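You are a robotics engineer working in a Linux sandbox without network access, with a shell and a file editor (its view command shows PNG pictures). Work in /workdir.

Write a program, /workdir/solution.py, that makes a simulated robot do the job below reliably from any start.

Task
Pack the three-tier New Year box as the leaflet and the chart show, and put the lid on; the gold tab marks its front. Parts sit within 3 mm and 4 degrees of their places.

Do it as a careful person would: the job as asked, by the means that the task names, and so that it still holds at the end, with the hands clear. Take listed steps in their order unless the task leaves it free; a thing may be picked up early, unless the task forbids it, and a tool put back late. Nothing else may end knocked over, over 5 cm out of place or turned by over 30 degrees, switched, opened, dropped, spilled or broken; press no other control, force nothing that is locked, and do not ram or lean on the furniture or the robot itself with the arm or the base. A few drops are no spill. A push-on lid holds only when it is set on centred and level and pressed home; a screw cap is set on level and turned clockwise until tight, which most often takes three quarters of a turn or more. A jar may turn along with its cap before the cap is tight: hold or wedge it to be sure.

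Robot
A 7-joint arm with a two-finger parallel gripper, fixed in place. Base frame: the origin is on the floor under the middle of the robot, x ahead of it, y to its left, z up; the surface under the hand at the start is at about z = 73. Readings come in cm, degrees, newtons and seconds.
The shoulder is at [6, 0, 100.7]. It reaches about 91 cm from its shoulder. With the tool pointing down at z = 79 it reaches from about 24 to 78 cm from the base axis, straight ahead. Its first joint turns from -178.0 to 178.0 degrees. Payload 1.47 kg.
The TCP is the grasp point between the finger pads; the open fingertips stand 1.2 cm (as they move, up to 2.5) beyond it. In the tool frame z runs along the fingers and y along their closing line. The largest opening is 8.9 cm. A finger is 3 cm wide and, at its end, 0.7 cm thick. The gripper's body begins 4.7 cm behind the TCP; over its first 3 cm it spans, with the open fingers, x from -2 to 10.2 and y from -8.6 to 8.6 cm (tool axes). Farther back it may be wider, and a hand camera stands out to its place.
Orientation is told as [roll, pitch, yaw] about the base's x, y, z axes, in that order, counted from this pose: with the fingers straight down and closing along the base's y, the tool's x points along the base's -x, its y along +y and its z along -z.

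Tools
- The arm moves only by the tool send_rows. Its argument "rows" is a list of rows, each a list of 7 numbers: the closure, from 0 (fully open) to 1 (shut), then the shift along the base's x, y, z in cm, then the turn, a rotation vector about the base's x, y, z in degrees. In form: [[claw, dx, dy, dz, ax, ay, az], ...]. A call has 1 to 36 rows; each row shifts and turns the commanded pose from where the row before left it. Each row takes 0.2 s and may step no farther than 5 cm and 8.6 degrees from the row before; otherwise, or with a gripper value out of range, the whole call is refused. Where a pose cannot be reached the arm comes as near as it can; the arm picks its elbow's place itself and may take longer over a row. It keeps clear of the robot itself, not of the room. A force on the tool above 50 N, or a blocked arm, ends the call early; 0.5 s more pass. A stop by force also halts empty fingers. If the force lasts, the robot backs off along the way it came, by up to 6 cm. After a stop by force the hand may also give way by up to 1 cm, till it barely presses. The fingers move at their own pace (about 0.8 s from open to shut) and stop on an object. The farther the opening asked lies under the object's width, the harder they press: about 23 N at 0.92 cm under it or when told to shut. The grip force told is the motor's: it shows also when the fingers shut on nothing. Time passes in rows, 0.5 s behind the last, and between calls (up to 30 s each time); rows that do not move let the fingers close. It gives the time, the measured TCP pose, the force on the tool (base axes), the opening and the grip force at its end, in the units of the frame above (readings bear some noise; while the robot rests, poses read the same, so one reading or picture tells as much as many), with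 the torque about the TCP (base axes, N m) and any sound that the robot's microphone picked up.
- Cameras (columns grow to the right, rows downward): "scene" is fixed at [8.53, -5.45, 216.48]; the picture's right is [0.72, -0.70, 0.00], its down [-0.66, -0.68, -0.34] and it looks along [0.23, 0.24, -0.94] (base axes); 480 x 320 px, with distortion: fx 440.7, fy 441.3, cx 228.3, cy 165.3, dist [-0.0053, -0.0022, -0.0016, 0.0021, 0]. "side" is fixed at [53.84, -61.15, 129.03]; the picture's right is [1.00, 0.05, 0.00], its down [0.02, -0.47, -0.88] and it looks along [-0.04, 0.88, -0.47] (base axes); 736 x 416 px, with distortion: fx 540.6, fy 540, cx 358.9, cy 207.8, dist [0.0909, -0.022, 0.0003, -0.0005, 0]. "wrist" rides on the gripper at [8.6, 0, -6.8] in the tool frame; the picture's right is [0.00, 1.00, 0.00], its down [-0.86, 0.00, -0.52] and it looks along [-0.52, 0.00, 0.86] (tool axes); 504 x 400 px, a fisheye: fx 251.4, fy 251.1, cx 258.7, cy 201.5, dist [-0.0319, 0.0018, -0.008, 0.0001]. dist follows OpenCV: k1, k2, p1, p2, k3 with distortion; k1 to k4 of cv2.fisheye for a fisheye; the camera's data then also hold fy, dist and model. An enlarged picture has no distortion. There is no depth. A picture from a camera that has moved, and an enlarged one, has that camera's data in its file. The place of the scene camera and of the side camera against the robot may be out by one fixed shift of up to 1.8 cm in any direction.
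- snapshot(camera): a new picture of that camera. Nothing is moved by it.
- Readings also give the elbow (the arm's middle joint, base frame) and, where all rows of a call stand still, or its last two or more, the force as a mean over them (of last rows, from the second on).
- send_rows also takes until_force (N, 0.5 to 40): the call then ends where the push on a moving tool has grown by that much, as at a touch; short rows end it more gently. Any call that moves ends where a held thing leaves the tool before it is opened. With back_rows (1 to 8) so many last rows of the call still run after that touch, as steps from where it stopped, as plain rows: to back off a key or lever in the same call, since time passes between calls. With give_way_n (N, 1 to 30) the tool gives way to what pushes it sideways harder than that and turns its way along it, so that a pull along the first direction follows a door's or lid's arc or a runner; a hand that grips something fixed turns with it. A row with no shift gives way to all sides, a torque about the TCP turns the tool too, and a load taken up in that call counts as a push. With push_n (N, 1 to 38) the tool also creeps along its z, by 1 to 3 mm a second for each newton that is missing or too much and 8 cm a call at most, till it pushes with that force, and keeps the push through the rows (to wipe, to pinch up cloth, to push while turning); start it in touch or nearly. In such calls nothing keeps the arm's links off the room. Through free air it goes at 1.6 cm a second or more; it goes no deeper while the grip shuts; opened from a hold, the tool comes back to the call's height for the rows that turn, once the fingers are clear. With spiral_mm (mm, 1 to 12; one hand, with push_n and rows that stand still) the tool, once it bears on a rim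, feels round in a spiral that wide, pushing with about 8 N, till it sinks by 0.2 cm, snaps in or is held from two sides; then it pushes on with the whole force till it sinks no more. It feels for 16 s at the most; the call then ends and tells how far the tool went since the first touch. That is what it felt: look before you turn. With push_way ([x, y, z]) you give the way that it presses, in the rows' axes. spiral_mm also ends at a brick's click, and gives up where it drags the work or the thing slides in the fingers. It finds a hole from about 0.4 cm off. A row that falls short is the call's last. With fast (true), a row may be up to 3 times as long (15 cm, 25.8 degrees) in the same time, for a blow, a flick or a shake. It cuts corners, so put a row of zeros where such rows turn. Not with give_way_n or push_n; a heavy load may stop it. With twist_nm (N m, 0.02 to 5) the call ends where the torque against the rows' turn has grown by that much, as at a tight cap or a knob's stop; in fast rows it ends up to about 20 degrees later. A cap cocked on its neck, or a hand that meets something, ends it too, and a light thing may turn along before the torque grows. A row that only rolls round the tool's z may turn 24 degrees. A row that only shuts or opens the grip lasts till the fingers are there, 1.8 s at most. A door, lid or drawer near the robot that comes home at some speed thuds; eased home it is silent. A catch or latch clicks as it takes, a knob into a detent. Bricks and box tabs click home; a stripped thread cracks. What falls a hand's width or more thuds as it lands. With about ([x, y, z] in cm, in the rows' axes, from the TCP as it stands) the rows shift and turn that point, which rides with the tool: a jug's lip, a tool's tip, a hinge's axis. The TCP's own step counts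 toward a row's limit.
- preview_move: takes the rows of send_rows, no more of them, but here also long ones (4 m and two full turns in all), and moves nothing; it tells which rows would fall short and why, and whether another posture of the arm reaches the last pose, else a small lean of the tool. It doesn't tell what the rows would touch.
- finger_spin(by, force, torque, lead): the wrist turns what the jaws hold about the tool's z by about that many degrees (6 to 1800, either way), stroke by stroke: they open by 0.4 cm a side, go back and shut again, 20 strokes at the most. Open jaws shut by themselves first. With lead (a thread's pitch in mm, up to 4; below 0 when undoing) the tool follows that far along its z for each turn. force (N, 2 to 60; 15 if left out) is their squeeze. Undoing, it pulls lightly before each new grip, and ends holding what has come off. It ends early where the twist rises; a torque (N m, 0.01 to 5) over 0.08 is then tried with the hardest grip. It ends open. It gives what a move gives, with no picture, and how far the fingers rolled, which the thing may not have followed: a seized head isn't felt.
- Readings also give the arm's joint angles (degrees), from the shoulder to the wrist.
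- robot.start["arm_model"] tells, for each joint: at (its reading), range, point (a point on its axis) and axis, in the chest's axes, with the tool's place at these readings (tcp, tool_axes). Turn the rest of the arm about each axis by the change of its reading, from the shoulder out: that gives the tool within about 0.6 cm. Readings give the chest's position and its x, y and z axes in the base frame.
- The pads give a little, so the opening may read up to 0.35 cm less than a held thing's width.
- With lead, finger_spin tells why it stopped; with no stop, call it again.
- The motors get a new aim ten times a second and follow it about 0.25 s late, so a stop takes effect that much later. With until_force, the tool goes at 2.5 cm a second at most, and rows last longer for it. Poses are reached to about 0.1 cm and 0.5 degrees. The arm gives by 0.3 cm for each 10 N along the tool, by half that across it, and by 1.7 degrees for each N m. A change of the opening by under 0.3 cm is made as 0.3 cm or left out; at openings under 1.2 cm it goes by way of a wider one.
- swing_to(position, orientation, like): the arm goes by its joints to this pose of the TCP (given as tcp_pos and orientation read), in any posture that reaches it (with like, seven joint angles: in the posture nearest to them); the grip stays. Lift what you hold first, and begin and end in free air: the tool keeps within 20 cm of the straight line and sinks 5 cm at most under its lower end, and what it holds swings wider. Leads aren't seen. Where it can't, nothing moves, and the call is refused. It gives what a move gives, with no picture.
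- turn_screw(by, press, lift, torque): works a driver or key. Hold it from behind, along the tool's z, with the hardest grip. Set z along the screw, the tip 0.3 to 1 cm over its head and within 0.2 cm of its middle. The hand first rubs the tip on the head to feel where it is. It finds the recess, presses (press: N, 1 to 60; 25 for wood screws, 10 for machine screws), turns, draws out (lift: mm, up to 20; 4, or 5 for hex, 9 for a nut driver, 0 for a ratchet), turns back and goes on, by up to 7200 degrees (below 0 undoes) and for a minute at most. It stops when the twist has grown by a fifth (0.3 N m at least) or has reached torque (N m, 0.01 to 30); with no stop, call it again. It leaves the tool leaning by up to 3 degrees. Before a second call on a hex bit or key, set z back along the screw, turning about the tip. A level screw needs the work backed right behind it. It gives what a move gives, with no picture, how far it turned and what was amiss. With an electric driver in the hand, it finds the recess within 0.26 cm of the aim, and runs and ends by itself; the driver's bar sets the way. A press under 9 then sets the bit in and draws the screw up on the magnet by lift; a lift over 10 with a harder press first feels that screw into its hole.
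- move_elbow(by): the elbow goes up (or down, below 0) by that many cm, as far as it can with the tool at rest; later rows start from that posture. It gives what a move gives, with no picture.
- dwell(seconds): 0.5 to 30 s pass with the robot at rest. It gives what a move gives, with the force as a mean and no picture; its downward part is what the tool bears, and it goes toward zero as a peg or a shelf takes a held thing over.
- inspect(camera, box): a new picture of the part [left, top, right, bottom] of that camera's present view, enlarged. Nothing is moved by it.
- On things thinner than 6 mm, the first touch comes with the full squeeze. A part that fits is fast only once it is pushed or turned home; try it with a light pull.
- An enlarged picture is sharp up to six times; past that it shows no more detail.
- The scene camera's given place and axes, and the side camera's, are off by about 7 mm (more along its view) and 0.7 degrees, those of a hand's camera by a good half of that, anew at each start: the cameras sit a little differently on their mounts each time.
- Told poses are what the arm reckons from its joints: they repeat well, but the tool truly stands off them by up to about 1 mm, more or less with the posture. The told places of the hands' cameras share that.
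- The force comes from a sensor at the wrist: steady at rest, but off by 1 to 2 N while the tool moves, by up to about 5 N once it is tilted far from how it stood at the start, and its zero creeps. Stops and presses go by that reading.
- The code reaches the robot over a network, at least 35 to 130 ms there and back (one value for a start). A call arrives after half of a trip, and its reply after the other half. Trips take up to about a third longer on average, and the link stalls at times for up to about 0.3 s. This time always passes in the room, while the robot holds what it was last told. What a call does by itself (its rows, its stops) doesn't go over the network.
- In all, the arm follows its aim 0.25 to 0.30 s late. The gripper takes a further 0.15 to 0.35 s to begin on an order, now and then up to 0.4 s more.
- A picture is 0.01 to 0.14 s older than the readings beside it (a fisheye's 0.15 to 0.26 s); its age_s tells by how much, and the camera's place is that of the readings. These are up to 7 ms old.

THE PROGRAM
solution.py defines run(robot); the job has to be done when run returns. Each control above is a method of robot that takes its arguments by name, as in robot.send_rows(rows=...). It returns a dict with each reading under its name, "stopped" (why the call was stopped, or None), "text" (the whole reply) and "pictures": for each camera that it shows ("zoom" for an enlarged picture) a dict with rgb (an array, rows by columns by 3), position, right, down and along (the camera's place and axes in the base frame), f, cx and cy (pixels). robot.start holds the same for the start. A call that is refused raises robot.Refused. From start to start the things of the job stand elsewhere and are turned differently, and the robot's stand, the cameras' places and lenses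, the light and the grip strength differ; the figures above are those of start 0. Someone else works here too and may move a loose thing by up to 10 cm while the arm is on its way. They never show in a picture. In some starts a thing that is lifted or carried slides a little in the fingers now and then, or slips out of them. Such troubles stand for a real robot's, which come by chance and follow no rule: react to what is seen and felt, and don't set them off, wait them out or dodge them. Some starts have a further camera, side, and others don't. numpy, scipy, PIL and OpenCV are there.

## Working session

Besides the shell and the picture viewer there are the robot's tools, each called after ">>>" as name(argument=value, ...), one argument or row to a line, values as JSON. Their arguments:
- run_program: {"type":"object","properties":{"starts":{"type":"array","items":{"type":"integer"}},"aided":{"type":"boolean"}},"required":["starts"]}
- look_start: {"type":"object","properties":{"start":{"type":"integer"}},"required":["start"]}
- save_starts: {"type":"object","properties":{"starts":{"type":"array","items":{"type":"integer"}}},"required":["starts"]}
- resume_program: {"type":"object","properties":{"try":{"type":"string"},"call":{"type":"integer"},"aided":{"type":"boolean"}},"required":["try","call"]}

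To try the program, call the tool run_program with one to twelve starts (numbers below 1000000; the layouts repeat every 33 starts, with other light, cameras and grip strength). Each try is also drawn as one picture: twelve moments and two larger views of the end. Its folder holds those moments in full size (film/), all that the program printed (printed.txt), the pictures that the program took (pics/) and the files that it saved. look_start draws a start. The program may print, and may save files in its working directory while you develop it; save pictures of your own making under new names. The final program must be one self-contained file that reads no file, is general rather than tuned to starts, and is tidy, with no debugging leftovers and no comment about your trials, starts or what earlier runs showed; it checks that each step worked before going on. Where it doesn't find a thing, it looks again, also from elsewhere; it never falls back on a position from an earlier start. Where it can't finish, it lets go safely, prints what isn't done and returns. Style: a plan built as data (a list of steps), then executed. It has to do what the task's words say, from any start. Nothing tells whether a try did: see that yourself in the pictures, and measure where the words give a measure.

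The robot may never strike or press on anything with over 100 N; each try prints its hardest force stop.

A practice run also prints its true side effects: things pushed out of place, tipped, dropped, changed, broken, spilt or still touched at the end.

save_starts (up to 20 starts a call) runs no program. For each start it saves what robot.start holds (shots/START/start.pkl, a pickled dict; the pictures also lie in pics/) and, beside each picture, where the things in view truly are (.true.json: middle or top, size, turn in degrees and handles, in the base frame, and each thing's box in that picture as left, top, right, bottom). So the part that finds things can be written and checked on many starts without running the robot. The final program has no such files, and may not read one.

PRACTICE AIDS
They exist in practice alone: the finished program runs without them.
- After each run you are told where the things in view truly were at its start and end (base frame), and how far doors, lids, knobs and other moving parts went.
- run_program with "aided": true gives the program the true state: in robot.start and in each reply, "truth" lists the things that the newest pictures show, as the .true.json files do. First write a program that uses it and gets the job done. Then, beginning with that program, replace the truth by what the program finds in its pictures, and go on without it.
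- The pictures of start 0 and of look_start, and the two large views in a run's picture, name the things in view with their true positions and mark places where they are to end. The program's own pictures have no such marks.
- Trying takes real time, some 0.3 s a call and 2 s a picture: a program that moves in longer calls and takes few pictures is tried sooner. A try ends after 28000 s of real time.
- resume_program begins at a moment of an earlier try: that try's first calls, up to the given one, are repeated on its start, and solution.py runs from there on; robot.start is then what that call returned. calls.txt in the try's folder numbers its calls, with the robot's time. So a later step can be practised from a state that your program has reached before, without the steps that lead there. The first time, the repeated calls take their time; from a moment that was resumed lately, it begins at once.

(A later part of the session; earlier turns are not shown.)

```bash
cd /workdir && cat src/37_search.py src/40_parts.py
```

```text
# ---------------------------------------------------------------- searching in any attitude


UNSEEN = 0.3    # what a hidden point counts for
LOPSIDED = 0.6  # what is taken off where only one side of an outline shows


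class Shape:
    """A convex body: points along its edges, each with the two faces that meet there, and spots of known colour.

    A spot is a point, the way it faces, and its tones against the wood's."""
    slack = 0.03

    def __init__(self, vertices, spots, spread):
        hull, rows = ConvexHull(vertices), []
        for (face, corner), other in np.ndenumerate(hull.neighbors):
            ends = hull.points[np.delete(hull.simplices[face], corner)]
            first, second = hull.equations[[face, other], :3]
            if face < other and first @ second < 0.999:
                length = np.linalg.norm(ends[1] - ends[0])
                count = math.ceil(length / 0.7)
                rows += [(ends[0] + (ends[1] - ends[0]) * (k + 0.5) / count, (ends[1] - ends[0]) / length, first, second)
                         for k in range(count)]
        self.points, self.along, *self.faces = np.moveaxis(np.array(rows), 1, 0)
        self.sharp = (self.faces[0] * self.faces[1]).sum(1) < 0.8
        self.spots, self.facing, self.tones = np.moveaxis(np.array(spots, float), 1, 0)
        self.spread = spread

    def shown(self, eyes):
        """Which points lie on the outline or on a sharp edge in sight, for each eye."""
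        first, second = (eyes @ normals.T > (self.points * normals).sum(1) for normals in self.faces)
        return (first != second) | (self.sharp & first)

    def edges(self, eye):
        shown = self.shown(eye)
        return [Edge(self.points[shown], self.along[shown], -sum(self.faces)[shown])]


def wood_tones(view):
    """The tones of the well-lit table in a wide picture."""
    seen = tones(np.log(view.rgb + 10))[view.clear]
    seen = seen[(seen[:, 1] < 0.5) & (seen[:, 2] > 0.15)]
    return np.median(seen[seen[:, 0] >= np.median(seen[:, 0])], axis=0)


class Evidence:
    """The edges and tones that a view shows, and what it can't show behind some known bodies.

    The edges are blurred so as to tell of near misses."""

    def __init__(self, view, middle, wood, bodies):
        logs = np.log(view.rgb + 10)
        self.view, self.cell = view, np.linalg.norm(view.eye - middle) / view.focus[0]
        self.sight = np.where(view.clear, view.distances(bodies) + 0.4, 0)
        clear = ndimage.binary_erosion(view.clear)[..., None]
        self.tones = np.where(clear, tones(cv2.blur(logs, (5, 5))) - wood, 9)
        self.sharp = self.edges = np.dstack(slopes(logs, self.cell, 0.07)[1:]) * clear

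    def blur(self, by):
        edges = cv2.GaussianBlur(self.sharp, (0, 0), by / self.cell) @ (1, 1j) * (1 + by / 0.15)
        self.edges = np.pad((edges / np.maximum(np.abs(edges), 1))[1:-1, 1:-1], 1)

    def scores(self, shape, poses, every):
        """How well each of many poses lays a shape on the picture, going by every so many of its points."""
        def sighted(points):
            pixels = self.view.project(carry_all(poses, points))
            columns, rows = np.moveaxis(pixels.round().astype(int).clip(0, np.array(self.sight.shape[::-1]) - 1), -1, 0)
            return pixels @ (1, 1j), (rows, columns), np.linalg.norm(points - eyes[:, None], axis=-1) < self.sight[rows, columns]

        eyes = np.einsum("nij,ni->nj", poses[:, :3, :3], self.view.eye - poses[:, :3, 3])
        shown = shape.shown(eyes)[:, ::every] + 1e-6
        pixels, cells, in_sight = sighted(shape.points[::every])
        along = self.view.project(carry_all(poses, (shape.points + 0.05 * shape.along)[::every])) @ (1, 1j) - pixels + 1e-9
        along /= np.abs(along)
        edges = np.where(in_sight, -(self.edges[cells] / along ** 2).real, UNSEEN)
        outward = 1j * along * np.sign(((pixels - np.average(pixels, 1, shown)[:, None]) / along).imag)
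        mean = np.average(edges, 1, shown)
        lopsided = np.abs(np.average((edges - mean[:, None]) * outward, 1, shown))
        _, cells, in_sight = sighted(shape.spots)
        facing = np.maximum(eyes @ shape.facing.T / np.linalg.norm(eyes, axis=1, keepdims=True), 0) + 1e-6
        like = np.where(in_sight, np.exp(-(((self.tones[cells] - shape.tones) / shape.spread) ** 2).sum(-1)), UNSEEN)
        return (mean - LOPSIDED * lopsided) * (0.1 + 0.9 * np.average(like, 1, facing))


def jiggled(poses, shift, angle, random):
    """Poses shifted and turned at random by about so much."""
    poses = poses.copy()
    poses[:, :3, :3] = turn(random.normal(0, angle, (len(poses), 3))) @ poses[:, :3, :3]
    poses[:, :3, 3] += random.normal(0, shift, (len(poses), 3))
    return poses


def likeliest(shape, views, poses, wood, bodies, ground, random):
    """Breeds many poses toward what the views show. Gives the best and its score (0 to 1).

    bodies may hide the shape, and ground gives the heights under which its points can't lie."""
    evidence = [Evidence(view, poses[:, :3, 3].mean(0), wood, bodies) for view in views]
    size = np.linalg.norm(np.ptp(shape.points, axis=0)) / 2

    def rated(poses, every):
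        if len(poses) > 5000:
            return np.concatenate([rated(chunk, every) for chunk in np.array_split(poses, 1 + len(poses) // 3000)])
        points = carry_all(poses, shape.points[::every])
        sunk = (ground(points) - points[..., 2]).max(1)
        return np.mean([one.scores(shape, poses, every) for one in evidence], axis=0) - 0.5 * np.maximum(sunk - 0.25, 0)

    for keep, blur, every in ((5000, 0.4, 7), (2000, 0.35, 3), (800, 0.25, 2), (300, 0.18, 2), (100, 0.12, 1), (30, 0.06, 1)):
        for one in evidence:
            one.blur(blur)
        scores = rated(poses, every)
        order = np.argsort(-scores)[:keep]
        poses, scores = poses[order], scores[order]
        for boldness in (3, 1, 1, 0.5) * 5:
            trials = jiggled(poses, 0.6 * blur, 60 * boldness * blur / size, random)
            new = rated(trials, every)
            poses, scores = np.where((new > scores)[:, None, None], trials, poses), np.maximum(new, scores)
    return poses[scores.argmax()], scores.max()
# ---------------------------------------------------------------- the parts

PAD = 1.6


@dataclass
class Grip:
    """A hand pose in a part's axes, with the width that it holds and the opening to come in with."""
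    hand: np.ndarray
    width: float
    opening: float
    cost: float = 0.0
    gropes: bool = False  # whether the fingertips first feel for what the part lies on


def pinch(point, width, opening, deep, pitch=0.0, side=(0, 0, 0), **more):
    """A grip from above whose pads reach deep under a point. pitch swings the fingertips toward x; side turns it all."""
    rise = PAD * (math.cos(math.radians(pitch)) + abs(math.sin(math.radians(pitch)))) - deep
    pad = frame(point, turn(side)) @ frame(UP * rise, turn(lean_toward(0, pitch)))
    return Grip(pad @ hand_at(UP * (fingertip(width) - PAD), 0), width, opening, **more)


class Part:
    """A thing of the job. Its origin is the middle of its top rim, edge or face."""
    blocks = ()                         # its body, as opposite corners
    period = 360                        # the turn after which it looks the same
    level = TABLE                       # the height at which a survey looks for it
    yaws = (0,)                         # the turns in which a survey looks for it
    freedom = (0.4, 0.4, 0.3, 1, 1, 3)  # how far a first guess of its pose may be out
    slack = 0.012                       # how far its edges may lie off their model
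    sure = 0.6                          # the support from which a measurement counts
    grips = ()                          # grips for packing it
    rough_grips = ()                    # grips that only do for bringing it to a better place
    rests = [[(0, 0, 0)]]               # the turns in which it may be set down, the best first
    rights = 25.0                       # the lean from which it rights itself
    falls = [(0, 0, 0)]                 # the turns in which it may land
    telling = 0.3                       # the score from which a search in any attitude counts
    perches = False                     # whether it may stand on the board, or aslant on its edge
    step_back = 0.0                     # how far behind the grip it is best looked at from
    aslant = 10.0                       # the tilt from which it does not stand level
    parting = 0.0                       # the opening that lets it go in the box
    play = None                         # how it may shift and turn in the fingers, if that can be seen
    aside = 0.0                         # how far off it is held so as not to hide the box
    slant = frame()                     # its pose when let go, from its place in the box
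    seat = 0.0                          # its height over the rim of the tier that takes it
    leeway = 0.35                       # how high over that it may be felt to stop
    friction = 0.0                      # the force that it may take to slide it in
    pace = 0.2                          # how far it is lowered in a row
    press = 0.0                         # the push that sends it home
    tolerance = (0.3, 0.3, 0.25)        # how far off its place it may be seen

    def __init__(self, name, pose=None):
        self.name, self.pose = name, pose
        self.stood = pose     # its pose when it was last at rest
        self.strayed = False  # whether it has got into an odd place or attitude
        self.places = []      # its poses in the tier that takes it, each as good as the others

    @property
    def position(self):
        return self.pose[:3, 3]

    @property
    def middle(self):
        return self.hull().mean(0)

    def upright(self, pose):
        return pose[2, 2] > math.cos(math.radians(self.aslant))

    def fits(self, off):
        """Whether a pose, counted from its place, is near enough to that."""
        return (np.abs(off[:3, 3]) < self.tolerance).all() and (self.period < 90 or abs(yaw_of(off)) < 3.5)

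    def turned_like(self, place):
        """Its pose when slid to a place, turned no more than it has to."""
        return frame((*place[:2, 3], self.position[2]), turn(UP * wrap(yaw_of(place) - yaw_of(self.pose), self.period)) @ self.pose[:3, :3])

    def lying(self, rest):
        """Its pose with its middle over the origin, when it rests there in a turn."""
        body = self.hull(pose=frame(axes=turn(rest)))
        return frame((*-body.mean(0)[:2], -body[:, 2].min()), turn(rest))

    def hull(self, margin=0.0, pose=None):
        points = np.concatenate([corners(*block) for block in self.blocks])
        return carry(self.pose if pose is None else pose, corners(points.min(0) - margin, points.max(0) + margin))

    def top_spots(self):
        """Where the fingertips may press on it so as to drag it."""
        return []

    def distance_to(self, points):
        """How far points lie from its footprint."""
        middle, size, yaw = cv2.minAreaRect(np.float32(self.hull()[:, :2]))
        local = (points[..., :2] - middle) @ turn(UP * yaw)[:2, :2]
        return np.linalg.norm(np.maximum(np.abs(local) - np.divide(size, 2), 0), axis=-1)

    def matched(self, views, plane, reach, yaws):
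        """The score and pose of its stencil's best match on a plane, within reach of the plane's middle."""
        sheet = Sheet(plane, reach + 11, 0.12)
        layers = self.layers(sheet.laid_out(views), sheet.cell)
        return sheet.best_places(layers, self.stencil, yaws, sheet.distance_from(plane[:3, 3]) <= reach)[0]

    def measure(self, views, reach=3.0):
        """Its pose within reach of where it was, and how well the views bear that out (0 to 1)."""
        return fit(self, views, self.matched(views, self.pose, reach, range(-12, 13, 3))[1], self.freedom)

    def refine(self, view):
        """Like measure, where its pose is nearly known."""
        return fit(self, [view], self.pose, self.freedom)

    def retrace(self, view):
        """Like refine, by its whole outline."""
        pose, support = fit(self.shape(), [view], self.pose, (0.15, 0.15, 0.15, 1, 1, 1), (0.2, 0.1))
        return self.snapped(pose), support

    def snapped(self, pose):
        """A measured pose, rid of a lean that is too slight to be true."""
        return levelled(pose, 2.0)

    def sharpened(self, pose, views):
        """Its exact pose, from the one that a search gave."""
        return self.snapped(fit(self, views, pose, (0.4, 0.4, 0.4, 4, 4, 4))[0])


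class Tier(Part):
    blocks = [((-7.8, 7.3, -5.8), (7.8, 7.8, 0)), ((-7.8, -7.8, -5.8), (7.8, -7.3, 0)),
              ((7.3, -7.8, -5.8), (7.8, 7.8, 0)), ((-7.8, -7.8, -5.8), (-7.3, 7.8, 0))]
    period, level, yaws, depth = 90, TABLE + 5.8, range(0, 90, 4), 4.9
    grips = [pinch((0, y, 0), 0.5, 2.4, 1.55) for y in (7.55, -7.55)]
    parting, play = 1.6, (0.2, 0.2, 0.4, 2, 1.5, 1)
    aside, seat, press = 3.3, 5.2, 6.0

    @staticmethod
    def layers(logs, cell):
        return [np.clip((redness(logs) - 0.35) / 0.4, 0, 1)]

    @staticmethod
    def stencil(x, y):
        out = np.maximum(abs(x), abs(y))
        return [mean_over((out > 5.5) & (out < 7.2)) - mean_over((out > 7.5) & (out < 8.7))]

    def edges(self, eye):
        return square(7.31, 0, RED)

    def shape(self):
        spots = [(point, UP, (-1.3, 1.0, -0.05)) for point in ring(6.6, 0, 30)]
        return Shape(corners((-7.3, -7.3, -0.1), (7.3, 7.3, 0)), spots, (1.2, 0.6, 0.4))


class BottomTier(Tier):
    """The footed tier; y points from the gold tab to the back."""
    blocks = Tier.blocks + [((-8.8, -9.6, -7.0), (8.8, 8.8, -5.9))]
    level = TABLE + 7.0

    def face_front(self, views):
        """Turns its axes to the gold tab. Tells by how much that side outshines the others."""
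        x, y = np.meshgrid(np.linspace(-6, 6, 61), np.linspace(-8.9, -8.35, 5))
        sides, shine = [turned(self.pose, yaw) for yaw in (0, 90, 180, 270)], []
        for side in sides:
            view = min(views, key=lambda view: carry(np.linalg.inv(side), view.eye)[1])
            gold = yellowness(view.logs(carry(side, np.stack([x, y, 0 * x - 6.1], -1))))
            shine.append(np.median(gold[abs(x) < 2.6]) - np.median(gold[abs(x) > 3.6]))
        self.pose = sides[int(np.argmax(shine))]
        return max(shine) - sorted(shine)[-2]


class Lid(Part):
    blocks = [((-7.8, -7.8, -1.15), (7.8, 7.8, 0)), ((-1.1, -1.1, 0), (1.1, 1.1, 2.05))]
    period, level, yaws = 90, TABLE + 1.15, range(0, 90, 5)
    grips = [pinch((0, 0, 2.05), 2.25, 4.5, 1.55, pitch) for pitch in (0, 12, 20, 28, 36, -12, -20)]
    parting, play = 4.0, (0.3, 0.2, 0.4, 1.5, 2, 2)
    aside, seat, press = 3.3, 0.55, 12.0

    @staticmethod
    def layers(logs, cell):
        return [np.minimum(yellowness(logs), 1.0) + 0.3 * logs[..., 1]]

    @staticmethod
    def stencil(x, y):
        out, radius = np.maximum(abs(x), abs(y)), np.hypot(x, y)
< truncated lines 297-321 >
...  flips = [frame(-1.8 * UP, turn(flip)) @ frame(1.8 * UP) for flip in np.r_[[(0, 0, 0)], 180 * np.eye(3)]]
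    parting, play = 1.4, (0.08, 0.1, 0.4, 0, 0.5, 0.5)
    seat, leeway, friction, pace, press, tolerance = -1.3, 0.9, 7.0, 0.12, 6.0, (0.8, 0.25, 0.8)

    @cached_property
    def rough_grips(self):
        """Lying flat, it is taken by its long edges and stood on end; from there, by its faces, it is stood upright."""
        aims = [(-side * share * self.half, side * pitch) for side in (1, -1) for share in (0.25, 0.55) for pitch in (0, 20, 35, 45, 55)]
        grips = [pinch((x, 0, 0), 0.4, opening, 1.8, pitch, cost=3.0 - opening) for x, pitch in aims for opening in (3.0, 1.5)]
        grips += [pinch((x, 0.2, -1.8), 3.6, 5.0, 0.2, pitch, (-90, 0, 0), gropes=True) for x, pitch in aims]
        return [replace(grip, hand=flip @ grip.hand) for grip in grips for flip in self.flips]

    def tipped(self, x, up, pitch):
        """Its pose, from its place, when shifted and tipped about its lower corner at the +x end."""
        corner = np.array([self.half, 0, -3.6])
        return frame(corner + (x, 0, up), turn((0, pitch, 0))) @ frame(-corner)

    def edges(self, eye):
        """The sides of its top, and those ends whose face does not show."""
        half = self.half
        sides = [straight((0.4 - half, y, 0), (half - 0.4, y, 0), (0, -5 * y, 0), PALE, half / 18) for y in (0.2, -0.2)]
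        return sides + [straight((end * half, -0.08, 0), (end * half, 0.08, 0), (-end, 0, 0), PALE, 0.02)
                        for end in (1, -1) if end * eye[0] < half + 0.3]

    def top_spots(self):
        spots = [(share * self.half, 0.2 * np.sign(self.pose[2, 1]), z) for share in (0, -0.6, 0.6) for z in (-1.8, -0.8, -2.8)]
        return carry(self.pose, spots) if abs(self.pose[2, 1]) > 0.75 else []

    def shape(self):
        spots = [((share * self.half, 0, z), (0, side, 0), (-0.1, -0.03, -0.06))
                 for share in (-0.9, -0.3, 0.3, 0.9) for z in (-0.6, -3) for side in (1, -1)]
        return Shape(corners(*self.blocks[0]), spots, (1.3, 0.14, 0.25))

    def measure(self, views, reach=3.0):
        """It stands upright, and may have slid along."""
        guesses = [self.pose @ frame((x, 0, 0)) for x in np.arange(-reach, reach + 0.1, 0.5)]
        return best_of(fit(self, views, guess, self.freedom, (0.4, 0.2, 0.1)) for guess in guesses)

    def refine(self, view):
        return self.retrace(view) if self.strayed else super().refine(view)

    def notch_contrast(self, pose, view):
        """How much the place of the notch stands out from the wood on both sides of it."""
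        x, z = np.meshgrid(np.linspace(-0.6, 0.6, 25), np.linspace(-0.6, 0.6, 9))
        face = 0.2 * np.sign(carry(np.linalg.inv(pose), view.eye)[1])
        across = np.median(view.logs(carry(pose, np.stack([x, 0 * x + face, z], -1) + self.notch)), axis=0)
        return np.minimum(*[np.linalg.norm(across - side, axis=1) for side in across[[0, -1]]]).max()

    def snapped(self, pose):
        roll = wrap(math.degrees(math.atan2(pose[2, 1], pose[2, 2])), 90)
        if abs(roll) < 6 and abs(pose[2, 0]) < 0.2:
            pose = pose @ frame(-1.8 * UP, turn((-roll, 0, 0))) @ frame(1.8 * UP)
        return levelled(pose, 2.5)

    def sharpened(self, pose, views):
        pose = self.snapped(fit(self.shape(), views, pose, (0.3, 0.3, 0.3, 4, 4, 4), (0.15, 0.1))[0])
        for standing in filter(self.upright, pose @ np.array(self.flips[:2])):
            guesses = [shifted(standing, UP * up) for up in (0, -0.6, -1.2)]
            pose, _ = best_of(fit(self, views, guess, (0.3, 0.3, 0.6, 0, 0, 2), (0.3, 0.15, 0.08)) for guess in guesses)
        return max((pose @ flip for flip in self.flips), key=lambda pose: np.mean(
            [self.notch_contrast(pose, view) for view in views]) + 0.02 * (pose * self.stood)[:3, :3].sum())


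class CrossDivider(Divider):
    """A long divider with its notch down. It is held where the fingers clear the one that it crosses."""
    notch = (0, 0, -2.7)
    grips = [pinch((-2.2, 0, 0), 0.4, 1.5, 1.5)]


class ShortDivider(Divider):
    """The short divider; its notch is underneath, near one end."""
    half, notch = 4.0, (-3.2, 0, -2.7)
    blocks = [((-half, -0.2, -3.6), (half, 0.2, 0))]
    period, step_back = 360, 4.5
    grips = [pinch((-0.9, 0, 0), 0.4, 1.5, 1.5), pinch((1.0, 0, 0), 0.4, 1.5, 1.5, side=(0, 0, 180))]


class Rack(Part):
    """The rack with its dividers; y points from the short one to the hindmost."""
    blocks = [((-7.3, -9.0, -4.4), (7.3, 9.0, -2.4))]
    level, yaws, freedom, falls = TABLE + 4.4, range(0, 360, 3), (0.4, 0.4, 0, 0, 0, 3), []
    slots = [("first lower divider", Divider, 7.5), ("second lower divider", Divider, 4.5), ("third lower divider", Divider, 1.5),
             ("first crossing divider", CrossDivider, -1.5), ("second crossing divider", CrossDivider, -4.5),
             ("short divider", ShortDivider, -7.5)]

    @staticmethod
    def layers(logs, cell):
        return [logs[..., 1]]

    @staticmethod
    def stencil(x, y):
        span, off = (abs(x) < np.where(y < -6, 3.8, 7)) & (abs(y) < 9), abs(y % 3 - 1.5)
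        return [mean_over(span & (off < 0.25)) - mean_over(span & (off > 0.6))]

    def measure(self, views, reach=1.2):
        yaws = [half_turn + yaw for half_turn in (0, 180) for yaw in (-3, -1.5, 0, 1.5, 3)]
        return fit(self, views, self.matched(views, self.pose, reach, yaws)[1], self.freedom, (0.4, 0.2, 0.1))

    def dividers(self):
        return [kind(name, self.pose @ frame((0, y, 0), yaw=180)) for name, kind, y in self.slots]

    def edges(self, eye):
        return [Edge(edge.points + (0, y, 0), edge.along, edge.across, edge.rising)
                for name, kind, y in self.slots for edge in kind(name).edges(eye)]


class Cup(Part):
    blocks = [((-2.2, -1.2, -2.65), (2.2, 1.2, 1.0)), ((-1.2, -2.2, -2.65), (1.2, 2.2, 1.0))]
    period, level, freedom, sure, step_back = 15, TABLE + 3.1, (0.5, 0.5, 0.6, 15, 15, 0), 0.5, 4.5
    grips = [pinch((0, 0, 0), 4.55, opening, 1.6, cost=cost) for opening, cost in ((7.0, 0.0), (5.8, 1.0))]
    rough_grips = [pinch(UP * (0.5 * math.cos(math.radians(swing)) - 1), 4.55, opening, 0.85, side=(0, swing, 0), cost=cost)
                   for swing in range(-180, 180, 10) for opening, cost in ((7.0, 0.0), (5.8, 1.5))]
    snug_grip = pinch((0, 0, 0), 4.55, 5.05, 1.6)
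    rests = [[(0, 0, 0)], [(0, 22, 0), (0, -22, 0)], [(0, 100, 0), (0, -100, 0)], [(0, 180, 0)]]
    falls, perches = [(0, swing, 0) for swing in (0, 90, 135, 180)], True
    parting, seat, leeway, tolerance = 5.0, -2.25, 1.5, (0.3, 0.3, 0.5)
    # Tones of the food and of the rim against the wood round them, and the weight of each tone.
    foods = {"taro": (-0.19, 0.02, -0.02, -0.80, -0.34, -0.75), "carrot": (-0.55, 0.59, 0.37, -0.40, -0.58, 0.17),
             "lotus root": (0.18, -0.11, -0.19, -0.90, 0.15, -0.07), "kelp roll": (-1.06, -0.16, 0.06, -0.06, -0.01, 0.59),
             "black bean": (-1.44, 0.00, -0.22, 0.22, -0.12, -0.25), "chestnut": (-0.04, 0.07, 1.06, -0.80, 0.16, -0.79),
             "green bean": (-0.20, -0.51, 0.58, -0.09, 0.18, -0.38), "salmon roe": (-1.07, 0.84, 0.27, -0.17, -0.87, -0.31),
             "fish cake": (-0.43, 0.44, -0.52, -0.36, -0.17, -0.36), "egg roll": (-0.63, 0.36, 0.48, -0.41, 0.42, 0.52)}
    weights = np.float32([0.5, 1.0, 1.0, 0.25, 0.7, 0.6])

    @classmethod
    def layers(cls, logs, cell):
        radius = Sheet(frame(), 5.0, cell).distance_from(UP)
        around = mean_over((radius > 3.2) & (radius < 5))
        seen = np.dstack([filtered(tones(logs), mean_over(ring) - around) for ring in (radius < 1.4, abs(radius - 2.08) < 0.23)])
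        blurred = np.float32(list(cls.foods.values())) * np.float32([0.8] * 3 + [0.45] * 3)
        return slopes(logs, cell, 0.2) + [np.min([np.linalg.norm((seen - food) * cls.weights, axis=-1) for food in blurred], axis=0)]

    @staticmethod
    def stencil(x, y):
        radius, angle = np.hypot(x, y), 2 * np.arctan2(y, x)
        ring = mean_over((radius > 1.6) & (radius < 2.7))
        return [0.2 * mean_over(radius < 1.5) - 0.4 * mean_over((radius > 3.2) & (radius < 5)),
                ring * np.cos(angle), ring * np.sin(angle), -0.7 * (radius == 0)]

    @staticmethod
    def rim_stencil(x, y):
        radius, angle = np.hypot(x, y), 2 * np.arctan2(y, x)
        ring = mean_over(np.exp(-((radius - 2.3) / 0.06) ** 2) + 0.7 * np.exp(-((radius - 2.1) / 0.06) ** 2))
        return [ring * np.cos(angle), ring * np.sin(angle)]

    def edges(self, eye):
        return [circle(2.3, 0, None), circle(2.1, 0, None)]

    def top_spots(self):
        return [self.middle + UP * (2.3 - 0.5 * abs(self.pose[2, 2]))]

    def shape(self):
        food, wall = np.reshape(self.foods[self.name], (2, 3))
        spots = [(point, point * (0.23, 0.23, 0), wall) for point in ring(2.2, -0.4, 45) + ring(2.2, -1.8, 45)]
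        spots += [(point, -UP, wall) for point in ring(1.2, -2.6, 90)]
        spots += [(point, point * (0.3, 0.3, 2), food) for point in ring(1.0, 0.5, 60)]
        return Shape(ring(2.3, 0) + ring(2.3, -1.95) + ring(1.85, -2.65), spots, (1.0, 0.35, 0.45))

    def matched(self, views, plane, reach, yaws=(0,)):
        sheet = Sheet(plane, reach + 2.5, 0.06)
        layers = np.mean([slopes(sheet.laid_out([view]), sheet.cell, 0.05)[1:] for view in views], axis=0)
        return sheet.best_places(layers, self.rim_stencil, yaws, sheet.distance_from(plane[:3, 3]) <= reach)[0]

    def on_planes(self, views, planes, reach):
        """The best match on some planes, with a level one favoured."""
        score, guess = max((self.matched(views, plane, reach) for plane in planes), key=lambda match: match[0] + 0.03 * (tilt_of(match[1]) < 1))
        tilt = 15 if tilt_of(guess) > 1 and len(views) > 1 else 0
        pose, support = fit(self, views, guess, (0.5, 0.5, 0.6 if len(views) > 1 else 0.2, tilt, tilt, 0), (0.09, 0.07, 0.05))
        return pose, min(score, support + 0.2)

    def measure(self, views, reach=2.2):
        """A cup stands on the table, on the board or aslant on the board's edge."""
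        leans = [(2.65, (0, 0, 0)), (3.65, (0, 0, 0))]
        leans += [(3.25, toward(360 * k / count) * tilt) for tilt, count in ((14, 8), (24, 12)) for k in range(count)]
        return self.on_planes(views, [frame((*self.position[:2], TABLE + height), turn(lean)) for height, lean in leans], reach)

    def refine(self, view):
        return self.on_planes([view], [self.pose], 1.4) if self.pose[2, 2] > 0.85 else self.retrace(view)

    def sharpened(self, pose, views):
        pose = fit(self.shape(), views, pose, (0.3, 0.3, 0.3, 4, 4, 0), (0.15, 0.1))[0]
        if pose[2, 2] > 0.9:
            pose = self.on_planes(views, [pose] + [shifted(levelled(pose, 90), UP * up) for up in (-0.3, 0, 0.3)], 0.6)[0]
        return levelled(turned(pose, bearing(pose[2])), self.aslant)

    def unlikeness(self, view):
        """How far its colours lie from those of each food; a printed dot is like none."""
        def band(inner, outer, height):
            return view.logs(carry(self.pose, [ring(radius, height, 6) for radius in np.linspace(inner, outer, 7)])).reshape(-1, 3)

        food, rim, wood = band(0.5, 1.4, 0.8), band(2.13, 2.27, 0), tones(band(3.6, 4.4, -2))
        wood = np.median(wood[wood[:, 0] >= np.median(wood[:, 0])], axis=0)
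        seen = np.r_[np.median(tones(food), axis=0) - wood, np.median(tones(rim), axis=0) - wood]
        plain = food.std(0).mean() < 0.09
        return {name: 9.0 if plain else float(np.linalg.norm((seen - known) * self.weights)) for name, known in self.foods.items()}


class Tray(Part):
    """The prawn tray. There is no room for fingers beside it in the box, so it is held by one end and
    stood on the other."""
    blocks = [((-5.8, -2.3, -2.0), (5.8, 2.3, 0)), ((-5.2, -1.6, 0), (5.2, 1.6, 1.7))]
    period, level, yaws = 180, TABLE + 3.2, range(0, 180, 6)
    freedom, slack, aslant, perches = (0.5, 0.5, 0.6, 10, 6, 4), 0.035, 5.0, True
    grips = [pinch((-4.3, 0, 0), 4.6, 6.8, 1.55, 20)]
    rough_grips = [pinch((0, 0, 0), 4.6, 7.0, 1.1, pitch) for pitch in (0, 15, 30, 45, -15)]
    parting, play = 5.0, (0.3, 0.1, 0.4, 0, 4, 0.5)
    slide = 0.5  # how far it runs on as its high end comes down
    slant = frame((5.7 - slide, 0, -2.0), turn((0, 20, 0))) @ frame((-5.7, 0, 2.0))
    seat, leeway, tolerance = -2.9, 1.0, (0.3, 0.3, 0.5)
    # Middle and radius of the segments of one prawn, from head to tail; the other lies the other way round.
    segments = np.array([(-4.4 + 8.8 * k, 0.69 + 0.53 * math.sin(math.pi * k), 0.84 - 0.44 * k, 0.79 - 0.41 * k)
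                         for k in np.linspace(0, 1, 8)])

    @staticmethod
    def layers(logs, cell):
        return [np.clip(redness(logs), 0.1, 0.7), slopes(logs, cell, 0.2)[0]]

    @classmethod
    def stencil(cls, x, y):
        out = np.maximum(abs(x) - 5.7, abs(y) - 2.2)
        prawns = np.any([np.hypot((side * x - a) / 0.85, (side * y - b) / radius) < 1
                         for a, b, _, radius in cls.segments for side in (1, -1)], axis=0)
        return [mean_over(prawns) - mean_over(~prawns & (out < 0.8)), 0.5 * (mean_over(out < -0.5) - mean_over((out > 1.5) & (out < 4)))]

    def edges(self, eye):
        balls = [(*segment, angle - 1.8 * segment[0]) for segment in self.segments for angle in (90, -90)]
        balls += [(-4.49, 0.66, 0.84, 0.74, angle) for angle in range(120, 241, 20)]
        balls += [(4.95, 0.54, 0.4, 0.25, angle) for angle in (-30, 0, 30)]
        balls = np.r_[balls, np.multiply(balls, (-1, -1, 1, 1, 1)) + (0, 0, 0, 0, 180)]
        sides = [straight((-5.2, y, -0.1), (5.2, y, -0.1), (0, -y / 2.25, 0), None, 0.7) for y in (2.25, -2.25) if eye[1] / y < 1]
        return [silhouette(eye, balls[:, :3], balls[:, 3], balls[:, 4], RED)] + sides

    def top_spots(self):
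        return carry(self.pose, [(-4.2, 0.7, 1.6), (4.2, -0.7, 1.6)])

    def shape(self):
        spots = [((side * x, side * y, z), UP, (-0.33, 0.4, 0.08)) for x, y, z, _ in self.segments[:6] for side in (1, -1)]
        return Shape(corners(*self.blocks[0]), spots, (1.0, 0.35, 0.35))

    def measure(self, views, reach=3.0):
        """It lies on the table, on the board or aslant on the board's edge."""
        planes = [frame((*self.position[:2], TABLE + height), yaw=yaw_of(self.pose)) for height in (2.6, 3.1, 3.6)]
        prawns = max((self.matched(views, plane, reach, range(-15, 16, 3)) for plane in planes), key=lambda match: match[0])[1]
        guesses = [nudged(prawns, [0, 0, 0, roll, 0, 0]) @ frame(-0.6 * UP) for roll in (0, 14, -14)]
        guesses = [fit(self, views, guess, (0.5, 0.5, 0.5, 4, 6, 4), (0.5, 0.3))[0] for guess in guesses]
        return best_of(fit(self, views, guess, self.freedom, (0.25, 0.15, 0.1)) for guess in guesses)

    def refine(self, view):
        return fit(self, [view], self.pose, (0.4, 0.4, 0.2, 0, 0, 2), (0.4, 0.25, 0.15, 0.1))
```

```bash
cd /workdir && sed -n 175,210p src/40_parts.py; cat src/50_room.py
```

```text
        return [np.minimum(yellowness(logs), 1.0) + 0.3 * logs[..., 1]]

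    @staticmethod
    def stencil(x, y):
        out, radius = np.maximum(abs(x), abs(y)), np.hypot(x, y)
        return [0.6 * mean_over((radius > 1.5) & (radius < 2.8)) - 0.5 * mean_over((radius > 3.4) & (radius < 5))
                + 0.4 * mean_over((out > 8.1) & (out < 9)) - 0.5 * mean_over((out > 6) & (out < 7.5))]

    def edges(self, eye):
        outline = square(7.8, 0, None, inward=False)
        for edge in outline:
            if edge.across[0] @ eye > 7.8:
                edge.points[:, 2] = -0.55
        return outline + [circle(3.0, 0.03, GOLD)]

    def shape(self):
        spots = [(point, UP, (-0.27, 0.09, 0.48)) for point in ring(2.3, 0, 45)]
        spots += [(point, UP, (-1.17, -0.08, -0.23)) for point in ring(6.5, 0, 45)]
        return Shape(corners((-7.8, -7.8, -0.55), (7.8, 7.8, 0)), spots, (1.0, 0.3, 0.35))


class Divider(Part):
    """A long divider with its notch up; x runs along it."""
    half, notch = 7.2, (0, 0, -0.9)
    blocks = [((-half, -0.2, -3.6), (half, 0.2, 0))]
    period, freedom, aslant, rights, telling = 180, (0.2, 0.3, 0.15, 0, 0, 2), 3.0, 3.0, 0.42
    grips = [pinch((-1.5, 0, 0), 0.4, 1.5, 1.5)]
    rests = [[(0, 0, 0)], [(0, 90, 0), (0, -90, 0)], [(90, 0, 0), (-90, 0, 0)]]
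    falls = [(0, 0, 0)] + [(90, 0, 0)] * 3
    flips = [frame(-1.8 * UP, turn(flip)) @ frame(1.8 * UP) for flip in np.r_[[(0, 0, 0)], 180 * np.eye(3)]]
    parting, play = 1.4, (0.08, 0.1, 0.4, 0, 0.5, 0.5)
    seat, leeway, friction, pace, press, tolerance = -1.3, 0.9, 7.0, 0.12, 6.0, (0.8, 0.25, 0.8)

    @cached_property
    def rough_grips(self):
        """Lying flat, it is taken by its long edges and stood on end; from there, by its faces, it is stood upright."""
# ---------------------------------------------------------------- room for the hand

HAND_BLOCKS = [((-3.8, -5.5, -16.0), (3.8, 5.5, -6.5)),
               ((7.0, -1.8, -10.5), (11.5, 1.8, -5.6)),
               ((3.0, -1.0, -14.0), (8.0, 1.0, -8.5)),
               ((-6.5, -3.0, -14.0), (0.0, 3.0, -9.0)),
               ((-5.0, -5.0, -30.0), (5.0, 5.0, -16.0))]
STRETCH = 64.9
PAPER_LEAN = 29.0
NOTHING = np.zeros((0, 3))
CELL = 3.73  # how far the middles of the compartments lie off the box's
FULL_HEIGHT = BottomTier.level + 2 * Tier.seat


def hand_blocks(gap):
    return finger_blocks(gap) + HAND_BLOCKS


def hand_corners(hand, gap):
    return carry(hand, np.concatenate([corners(*block) for block in hand_blocks(gap)]))


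def clears_table(hand, gap):
    """Whether a hand pose points downward and keeps its fingers off the table, and its body off the board too."""
    if hand[2, 2] > -0.55:
        return False
    heights = hand_corners(hand, gap)[:, 2] - TABLE
    return heights.min() > 0.15 and heights[-8 * len(HAND_BLOCKS):].min() > 1.4


def can_rest(part, rest, grip):
    """Whether a grip lets the hand set a part down in some turn."""
    return clears_table(frame(UP * TABLE) @ part.lying(rest) @ grip.hand, grip.opening)


def way_out(hand):
    """The steepest way up along which the fingers slide off a part."""
    way = UP - hand[:3, 1] * hand[2, 1]
    return way / np.linalg.norm(way)


def stretch(hand):
    """How far the wrist is from the shoulder at a hand pose."""
    along, outward = hand[:3, 2], toward(azimuth(hand[:3, 3]))
    outward = outward - along * (outward @ along)
    return np.linalg.norm(hand[:3, 3] - 24.7 * along - 7.6 * outward / np.linalg.norm(outward) - SHOULDER)


def reachable(hand):
    """Whether the arm gets to a hand pose, with some stretch and wrist roll to spare."""
    _, radius, _, roll = polar(hand)[:4]
    return 13.0 < stretch(hand) < STRETCH - 0.8 and radius > 20.0 and abs(roll) + tilt_of(hand) / 2 < 166


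def within_reach(hand, spare=0.3):
    """The pose, drawn in toward the shoulder if it is too far out."""
    while stretch(hand) > STRETCH - spare and apart(hand[:3, 3], SHOULDER) > 30:
        hand = shifted(hand, -toward(azimuth(hand[:3, 3])) * 0.25)
    return hand


def overlook(angle, radius):
    """A hand pose high over the table whose camera looks down near a place given from the shoulder."""
    return from_polar(np.r_[angle, np.clip(radius - 3, 34, 60), 108, 0, lean_toward(0, 26)])


def over(position):
    return overlook(azimuth(position), apart(position, SHOULDER))


class Scene:
    """The parts as they were last seen, and the room that they leave."""

    def __init__(self):
        self.parts = {}
        self.packed = []
        self.papers = []
        self.spread = None
        self.blocked = []

    @property
    def top_tier(self):
        return [part for part in self.packed if isinstance(part, Tier)][-1]

    def others(self, part):
        return [other for other in self.parts.values() if other is not part and other.pose is not None]

    def covered(self):
        return self.packed[:self.packed.index(self.top_tier)]

    def loose(self):
        return [part for part in self.parts.values() if part not in self.packed]

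    def swap(self, part, twin):
        """Lets two like parts take each other's turn."""
        part.name, twin.name = twin.name, part.name
        self.parts[part.name], self.parts[twin.name] = part, twin

    def height(self, without=None):
        return max([BottomTier.level] + [part.hull()[:, 2].max() for part in self.others(without)])

    def depth(self, points, without, floor, near=2.0):
        """How far points lie under a floor, or under the top of any other part near them."""
        tops = [np.where(part.distance_to(points) < near, part.hull()[:, 2].max(), floor) for part in self.others(without)]
        return np.max(tops + [0 * points[..., 2] + floor], axis=0) - points[..., 2]

    def ground(self, points):
        """The height of the table under some points, or of the top tier's floor."""
        tier = self.top_tier.pose
        inside = (np.abs((points - tier[:3, 3]) @ tier[:3, :2]) < 7.5).all(-1)
        return np.where(inside, tier[2, 3] - Tier.depth, TABLE)

    def bears(self, part, pose):
        """Whether there is anything for a part to lie on at a pose: the table, the board or another part."""
        return self.depth(carry(pose, skin(part.blocks)), part, TABLE + 1.0, 0.5).max() > -0.8

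    def move_box(self, pose):
        """Takes a new pose of the top tier; all that is packed goes along."""
        change = pose @ np.linalg.inv(self.top_tier.pose)
        for part in self.packed:
            part.pose = change @ part.pose

    def place_papers(self, back):
        """The leaflet and the chart lean back behind the hindmost parts, roughly across a direction."""
        for angle in (back - 8, back + 8):
            foot = max((part.hull() @ toward(angle)).max() for part in self.parts.values()) + 1.5
            normal = turn(lean_toward(angle, -PAPER_LEAN)) @ toward(angle)
            self.papers.append((normal, normal @ (toward(angle) * foot + UP * TABLE)))

    def in_papers(self, points):
        """How deep some points reach into the space where the papers may stand."""
        return max([0.0] + [(points @ normal).max() - offset for normal, offset in self.papers])

    def obstacles(self, without, box_height=None):
        """Points all over the other parts; with box_height, as they will be once the box has grown to that."""
        points = [carry(part.pose, skin(part.blocks)) for part in self.others(without)]
        if box_height:
            tier = self.top_tier
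            points.append(carry(tier.pose, skin([((-7.8, -7.8, 0), (7.8, 7.8, box_height - tier.position[2]))])))
        return np.concatenate(points)

    def cost(self, hand, opening, obstacles):
        """How awkward a hand pose is; infinite where it can't be had."""
        if not clears_table(hand, opening) or not reachable(hand):
            return math.inf
        room = clearance(obstacles, hand, hand_blocks(opening), 1.2)
        failures = sum(apart(hand[:3, 3], old[:3, 3]) < 2 and abs(hand[:3, 1] @ old[:3, 1]) > 0.85 for old in self.blocked)
        strain = (polar(hand)[3] / 100) ** 2 + tilt_of(hand) / 30 + 3 * abs(hand[2, 1])
        return math.inf if room < 0.2 or failures > 1 else 2 * (1.2 - room) + self.in_papers(hand_corners(hand, opening)) + strain + 3 * failures

    def lookout(self, part, hand, opening):
        """A pose over a grip to look at the part from; farther back, where there is room for that."""
        up = max(5.0, 1.2 + part.hull()[:, 2].max() - hand_corners(hand, opening)[:, 2].min())
        above, obstacles = within_reach(shifted(hand, UP * up)), self.obstacles(part)
        poses = [within_reach(backed(above, part.step_back * share), 0.9) for share in (0.5, 1.0)]
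        return poses[1] if part.step_back and all(self.cost(pose, opening, obstacles) < math.inf for pose in poses) else above

    def table_under(self, points):
        """How far points lie inside the area over which the parts were spread, and so on the table."""
        sides = ConvexHull(self.spread[:, :2]).equations
        return -(points[..., :2] @ sides[:, :2].T + sides[:, 2]).max(-1)

    def leaning_places(self, part, rest):
        """Poses in which a part that can't stand in some turn leans on a wall of the top tier, from inside."""
        feet = [frame(yaw=side) @ frame((x, 6.68, -Tier.depth), turn((-4, 0, 0))) for side in range(0, 360, 90) for x in (-3.7, 3.7)]
        return [turned(self.top_tier.pose @ foot, yaw) @ part.lying(rest) for foot in feet for yaw in (0, 180)]

    def touches(self, part, obstacles):
        """Hand poses whose shut fingertips rest on a part, best first."""
        hands = [frame(spot, yaw=heading) @ pinch((0, 0, 0), 0.0, 0.0, 0.0, pitch).hand
                 for spot in part.top_spots() for heading in range(0, 360, 15) for pitch in (0, 20, -20)]
        costs = [self.cost(hand, 0.0, obstacles) + 0.1 * apart(hand[:3, 3], part.middle) for hand in hands]
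        return [hands[index] for index in np.argsort(costs) if costs[index] < math.inf]

    def way_to_drag(self, part):
        """The touch that drags a part to the nearest pose in which it can be gripped, and that pose, if there is one."""
        obstacles, body = self.obstacles(part), part.hull(pose=frame())
        touches, headings = self.touches(part, obstacles), range(0, 360, 10)
        half = np.maximum(np.ptp(body, axis=0) / 2 - 0.25, 0.33)
        core, least = [(body.mean(0) - half, body.mean(0) + half)], min(0, self.table_under(part.hull()).min())
        for length in np.arange(1.5, 17, 1.5) if touches else ():
            headings = [heading for heading in headings if self.table_under(part.hull() + toward(heading) * length).min() >= least
                        and clearance(obstacles, shifted(part.pose, toward(heading) * length + 0.45 * UP), core, 1.0) > 0]
            ways = [(way[0], heading) for heading in headings
                    for way in self.ways_to_grip(part, part.rough_grips, obstacles, shifted(part.pose, toward(heading) * length))[:1]]
            for (_, heading), touch in itertools.product(sorted(ways), touches[:40]):
                if all(self.cost(shifted(touch, toward(heading) * far), 0.0, obstacles) < math.inf for far in np.arange(length, 0, -3)):
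                    return touch, shifted(part.pose, toward(heading) * length)
        return None

    def way_to_nudge(self, part, goal):
        """The touch that drags a part to a goal near by, on the spot that has farthest to go, and the goal."""
        obstacles, change = self.obstacles(part), goal @ np.linalg.inv(part.pose)
        touches = [touch for touch in self.touches(part, obstacles) if self.cost(change @ touch, 0.0, obstacles) < math.inf]
        return (max(touches, key=lambda touch: round(apart((change @ touch)[:3, 3], touch[:3, 3]) * 3)), goal) if touches else None

    def cell_of(self, part):
        """The middle of the compartment that a cup has fallen into, if it has."""
        x, y, _ = carry(np.linalg.inv(self.top_tier.pose), part.middle)
        if isinstance(part, Cup) and max(abs(x), abs(y)) < 7.3:
            return self.top_tier.pose @ frame((math.copysign(CELL, x), math.copysign(CELL, y), Cup.seat))
        return None

    def centred(self, cup, cell):
        """A cup's pose when moved to the middle of a compartment, leaning along a diagonal if at all."""
        yaw = 0 if abs(cup.pose[2, 2]) > 0.98 else wrap(yaw_of(cell) + 45 - bearing(cup.pose[:3, 2]), 90)
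        return frame((*cell[:2, 3], cup.middle[2]), yaw=yaw) @ frame(-cup.middle) @ cup.pose

    def ways_out_of(self, cell, cup):
        """Like ways_to_grip, for a cup in a compartment. The fingers only just fit into two of its corners."""
        ways = []
        for hand in (turned(cell, yaw) @ cup.snug_grip.hand for yaw in range(45, 360, 90)):
            x, y, _ = (cup.middle - cell[:3, 3]) @ hand[:3, :3]
            if abs(x) < 0.8 and abs(y) < 0.22 and abs(cup.pose[:3, 2] @ hand[:3, 1]) < 0.2 and cup.middle[2] < cell[2, 3] + 0.5:
                grip = replace(cup.snug_grip, hand=np.linalg.inv(cup.pose) @ hand)
                ways.append((self.cost(hand, grip.opening, NOTHING) + 10 * abs(y), grip, cup.pose))
        return [way for way in ways if way[0] < math.inf]

    def place_taken(self, part):
        """The one of its places in the top tier that a part lies at, or near enough to be dragged to, if any."""
        place = min(part.places, key=lambda place: angle_between(self.top_tier.pose @ place, part.pose))
        off = np.linalg.inv(self.top_tier.pose @ place) @ part.pose
        reach = (2.2, 2.2, 0.7) if part.perches else part.tolerance
        return place if part.upright(off) and (np.abs(off[:3, 3]) < reach).all() and (part.perches or abs(yaw_of(off)) < 4) else None

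    def handy(self, part, pose):
        """Whether a part at a pose stands upright and can be gripped for packing, even once the box has grown."""
        return part.upright(pose) and bool(self.ways_to_grip(part, part.grips, self.obstacles(part, FULL_HEIGHT), pose))

    def ways_to_grip(self, part, grips, obstacles, pose=None):
        """Cost, grip and the part's pose as that grip takes it, for all that can be had, best first."""
        stances = [turned(part.pose if pose is None else pose, yaw) for yaw in range(0, 360, part.period)]
        ways = [(grip.cost + self.cost(stance @ grip.hand, grip.opening, obstacles), grip, stance)
                for grip in grips for stance in stances]
        return sorted((way for way in ways if way[0] < math.inf), key=lambda way: way[0])
```

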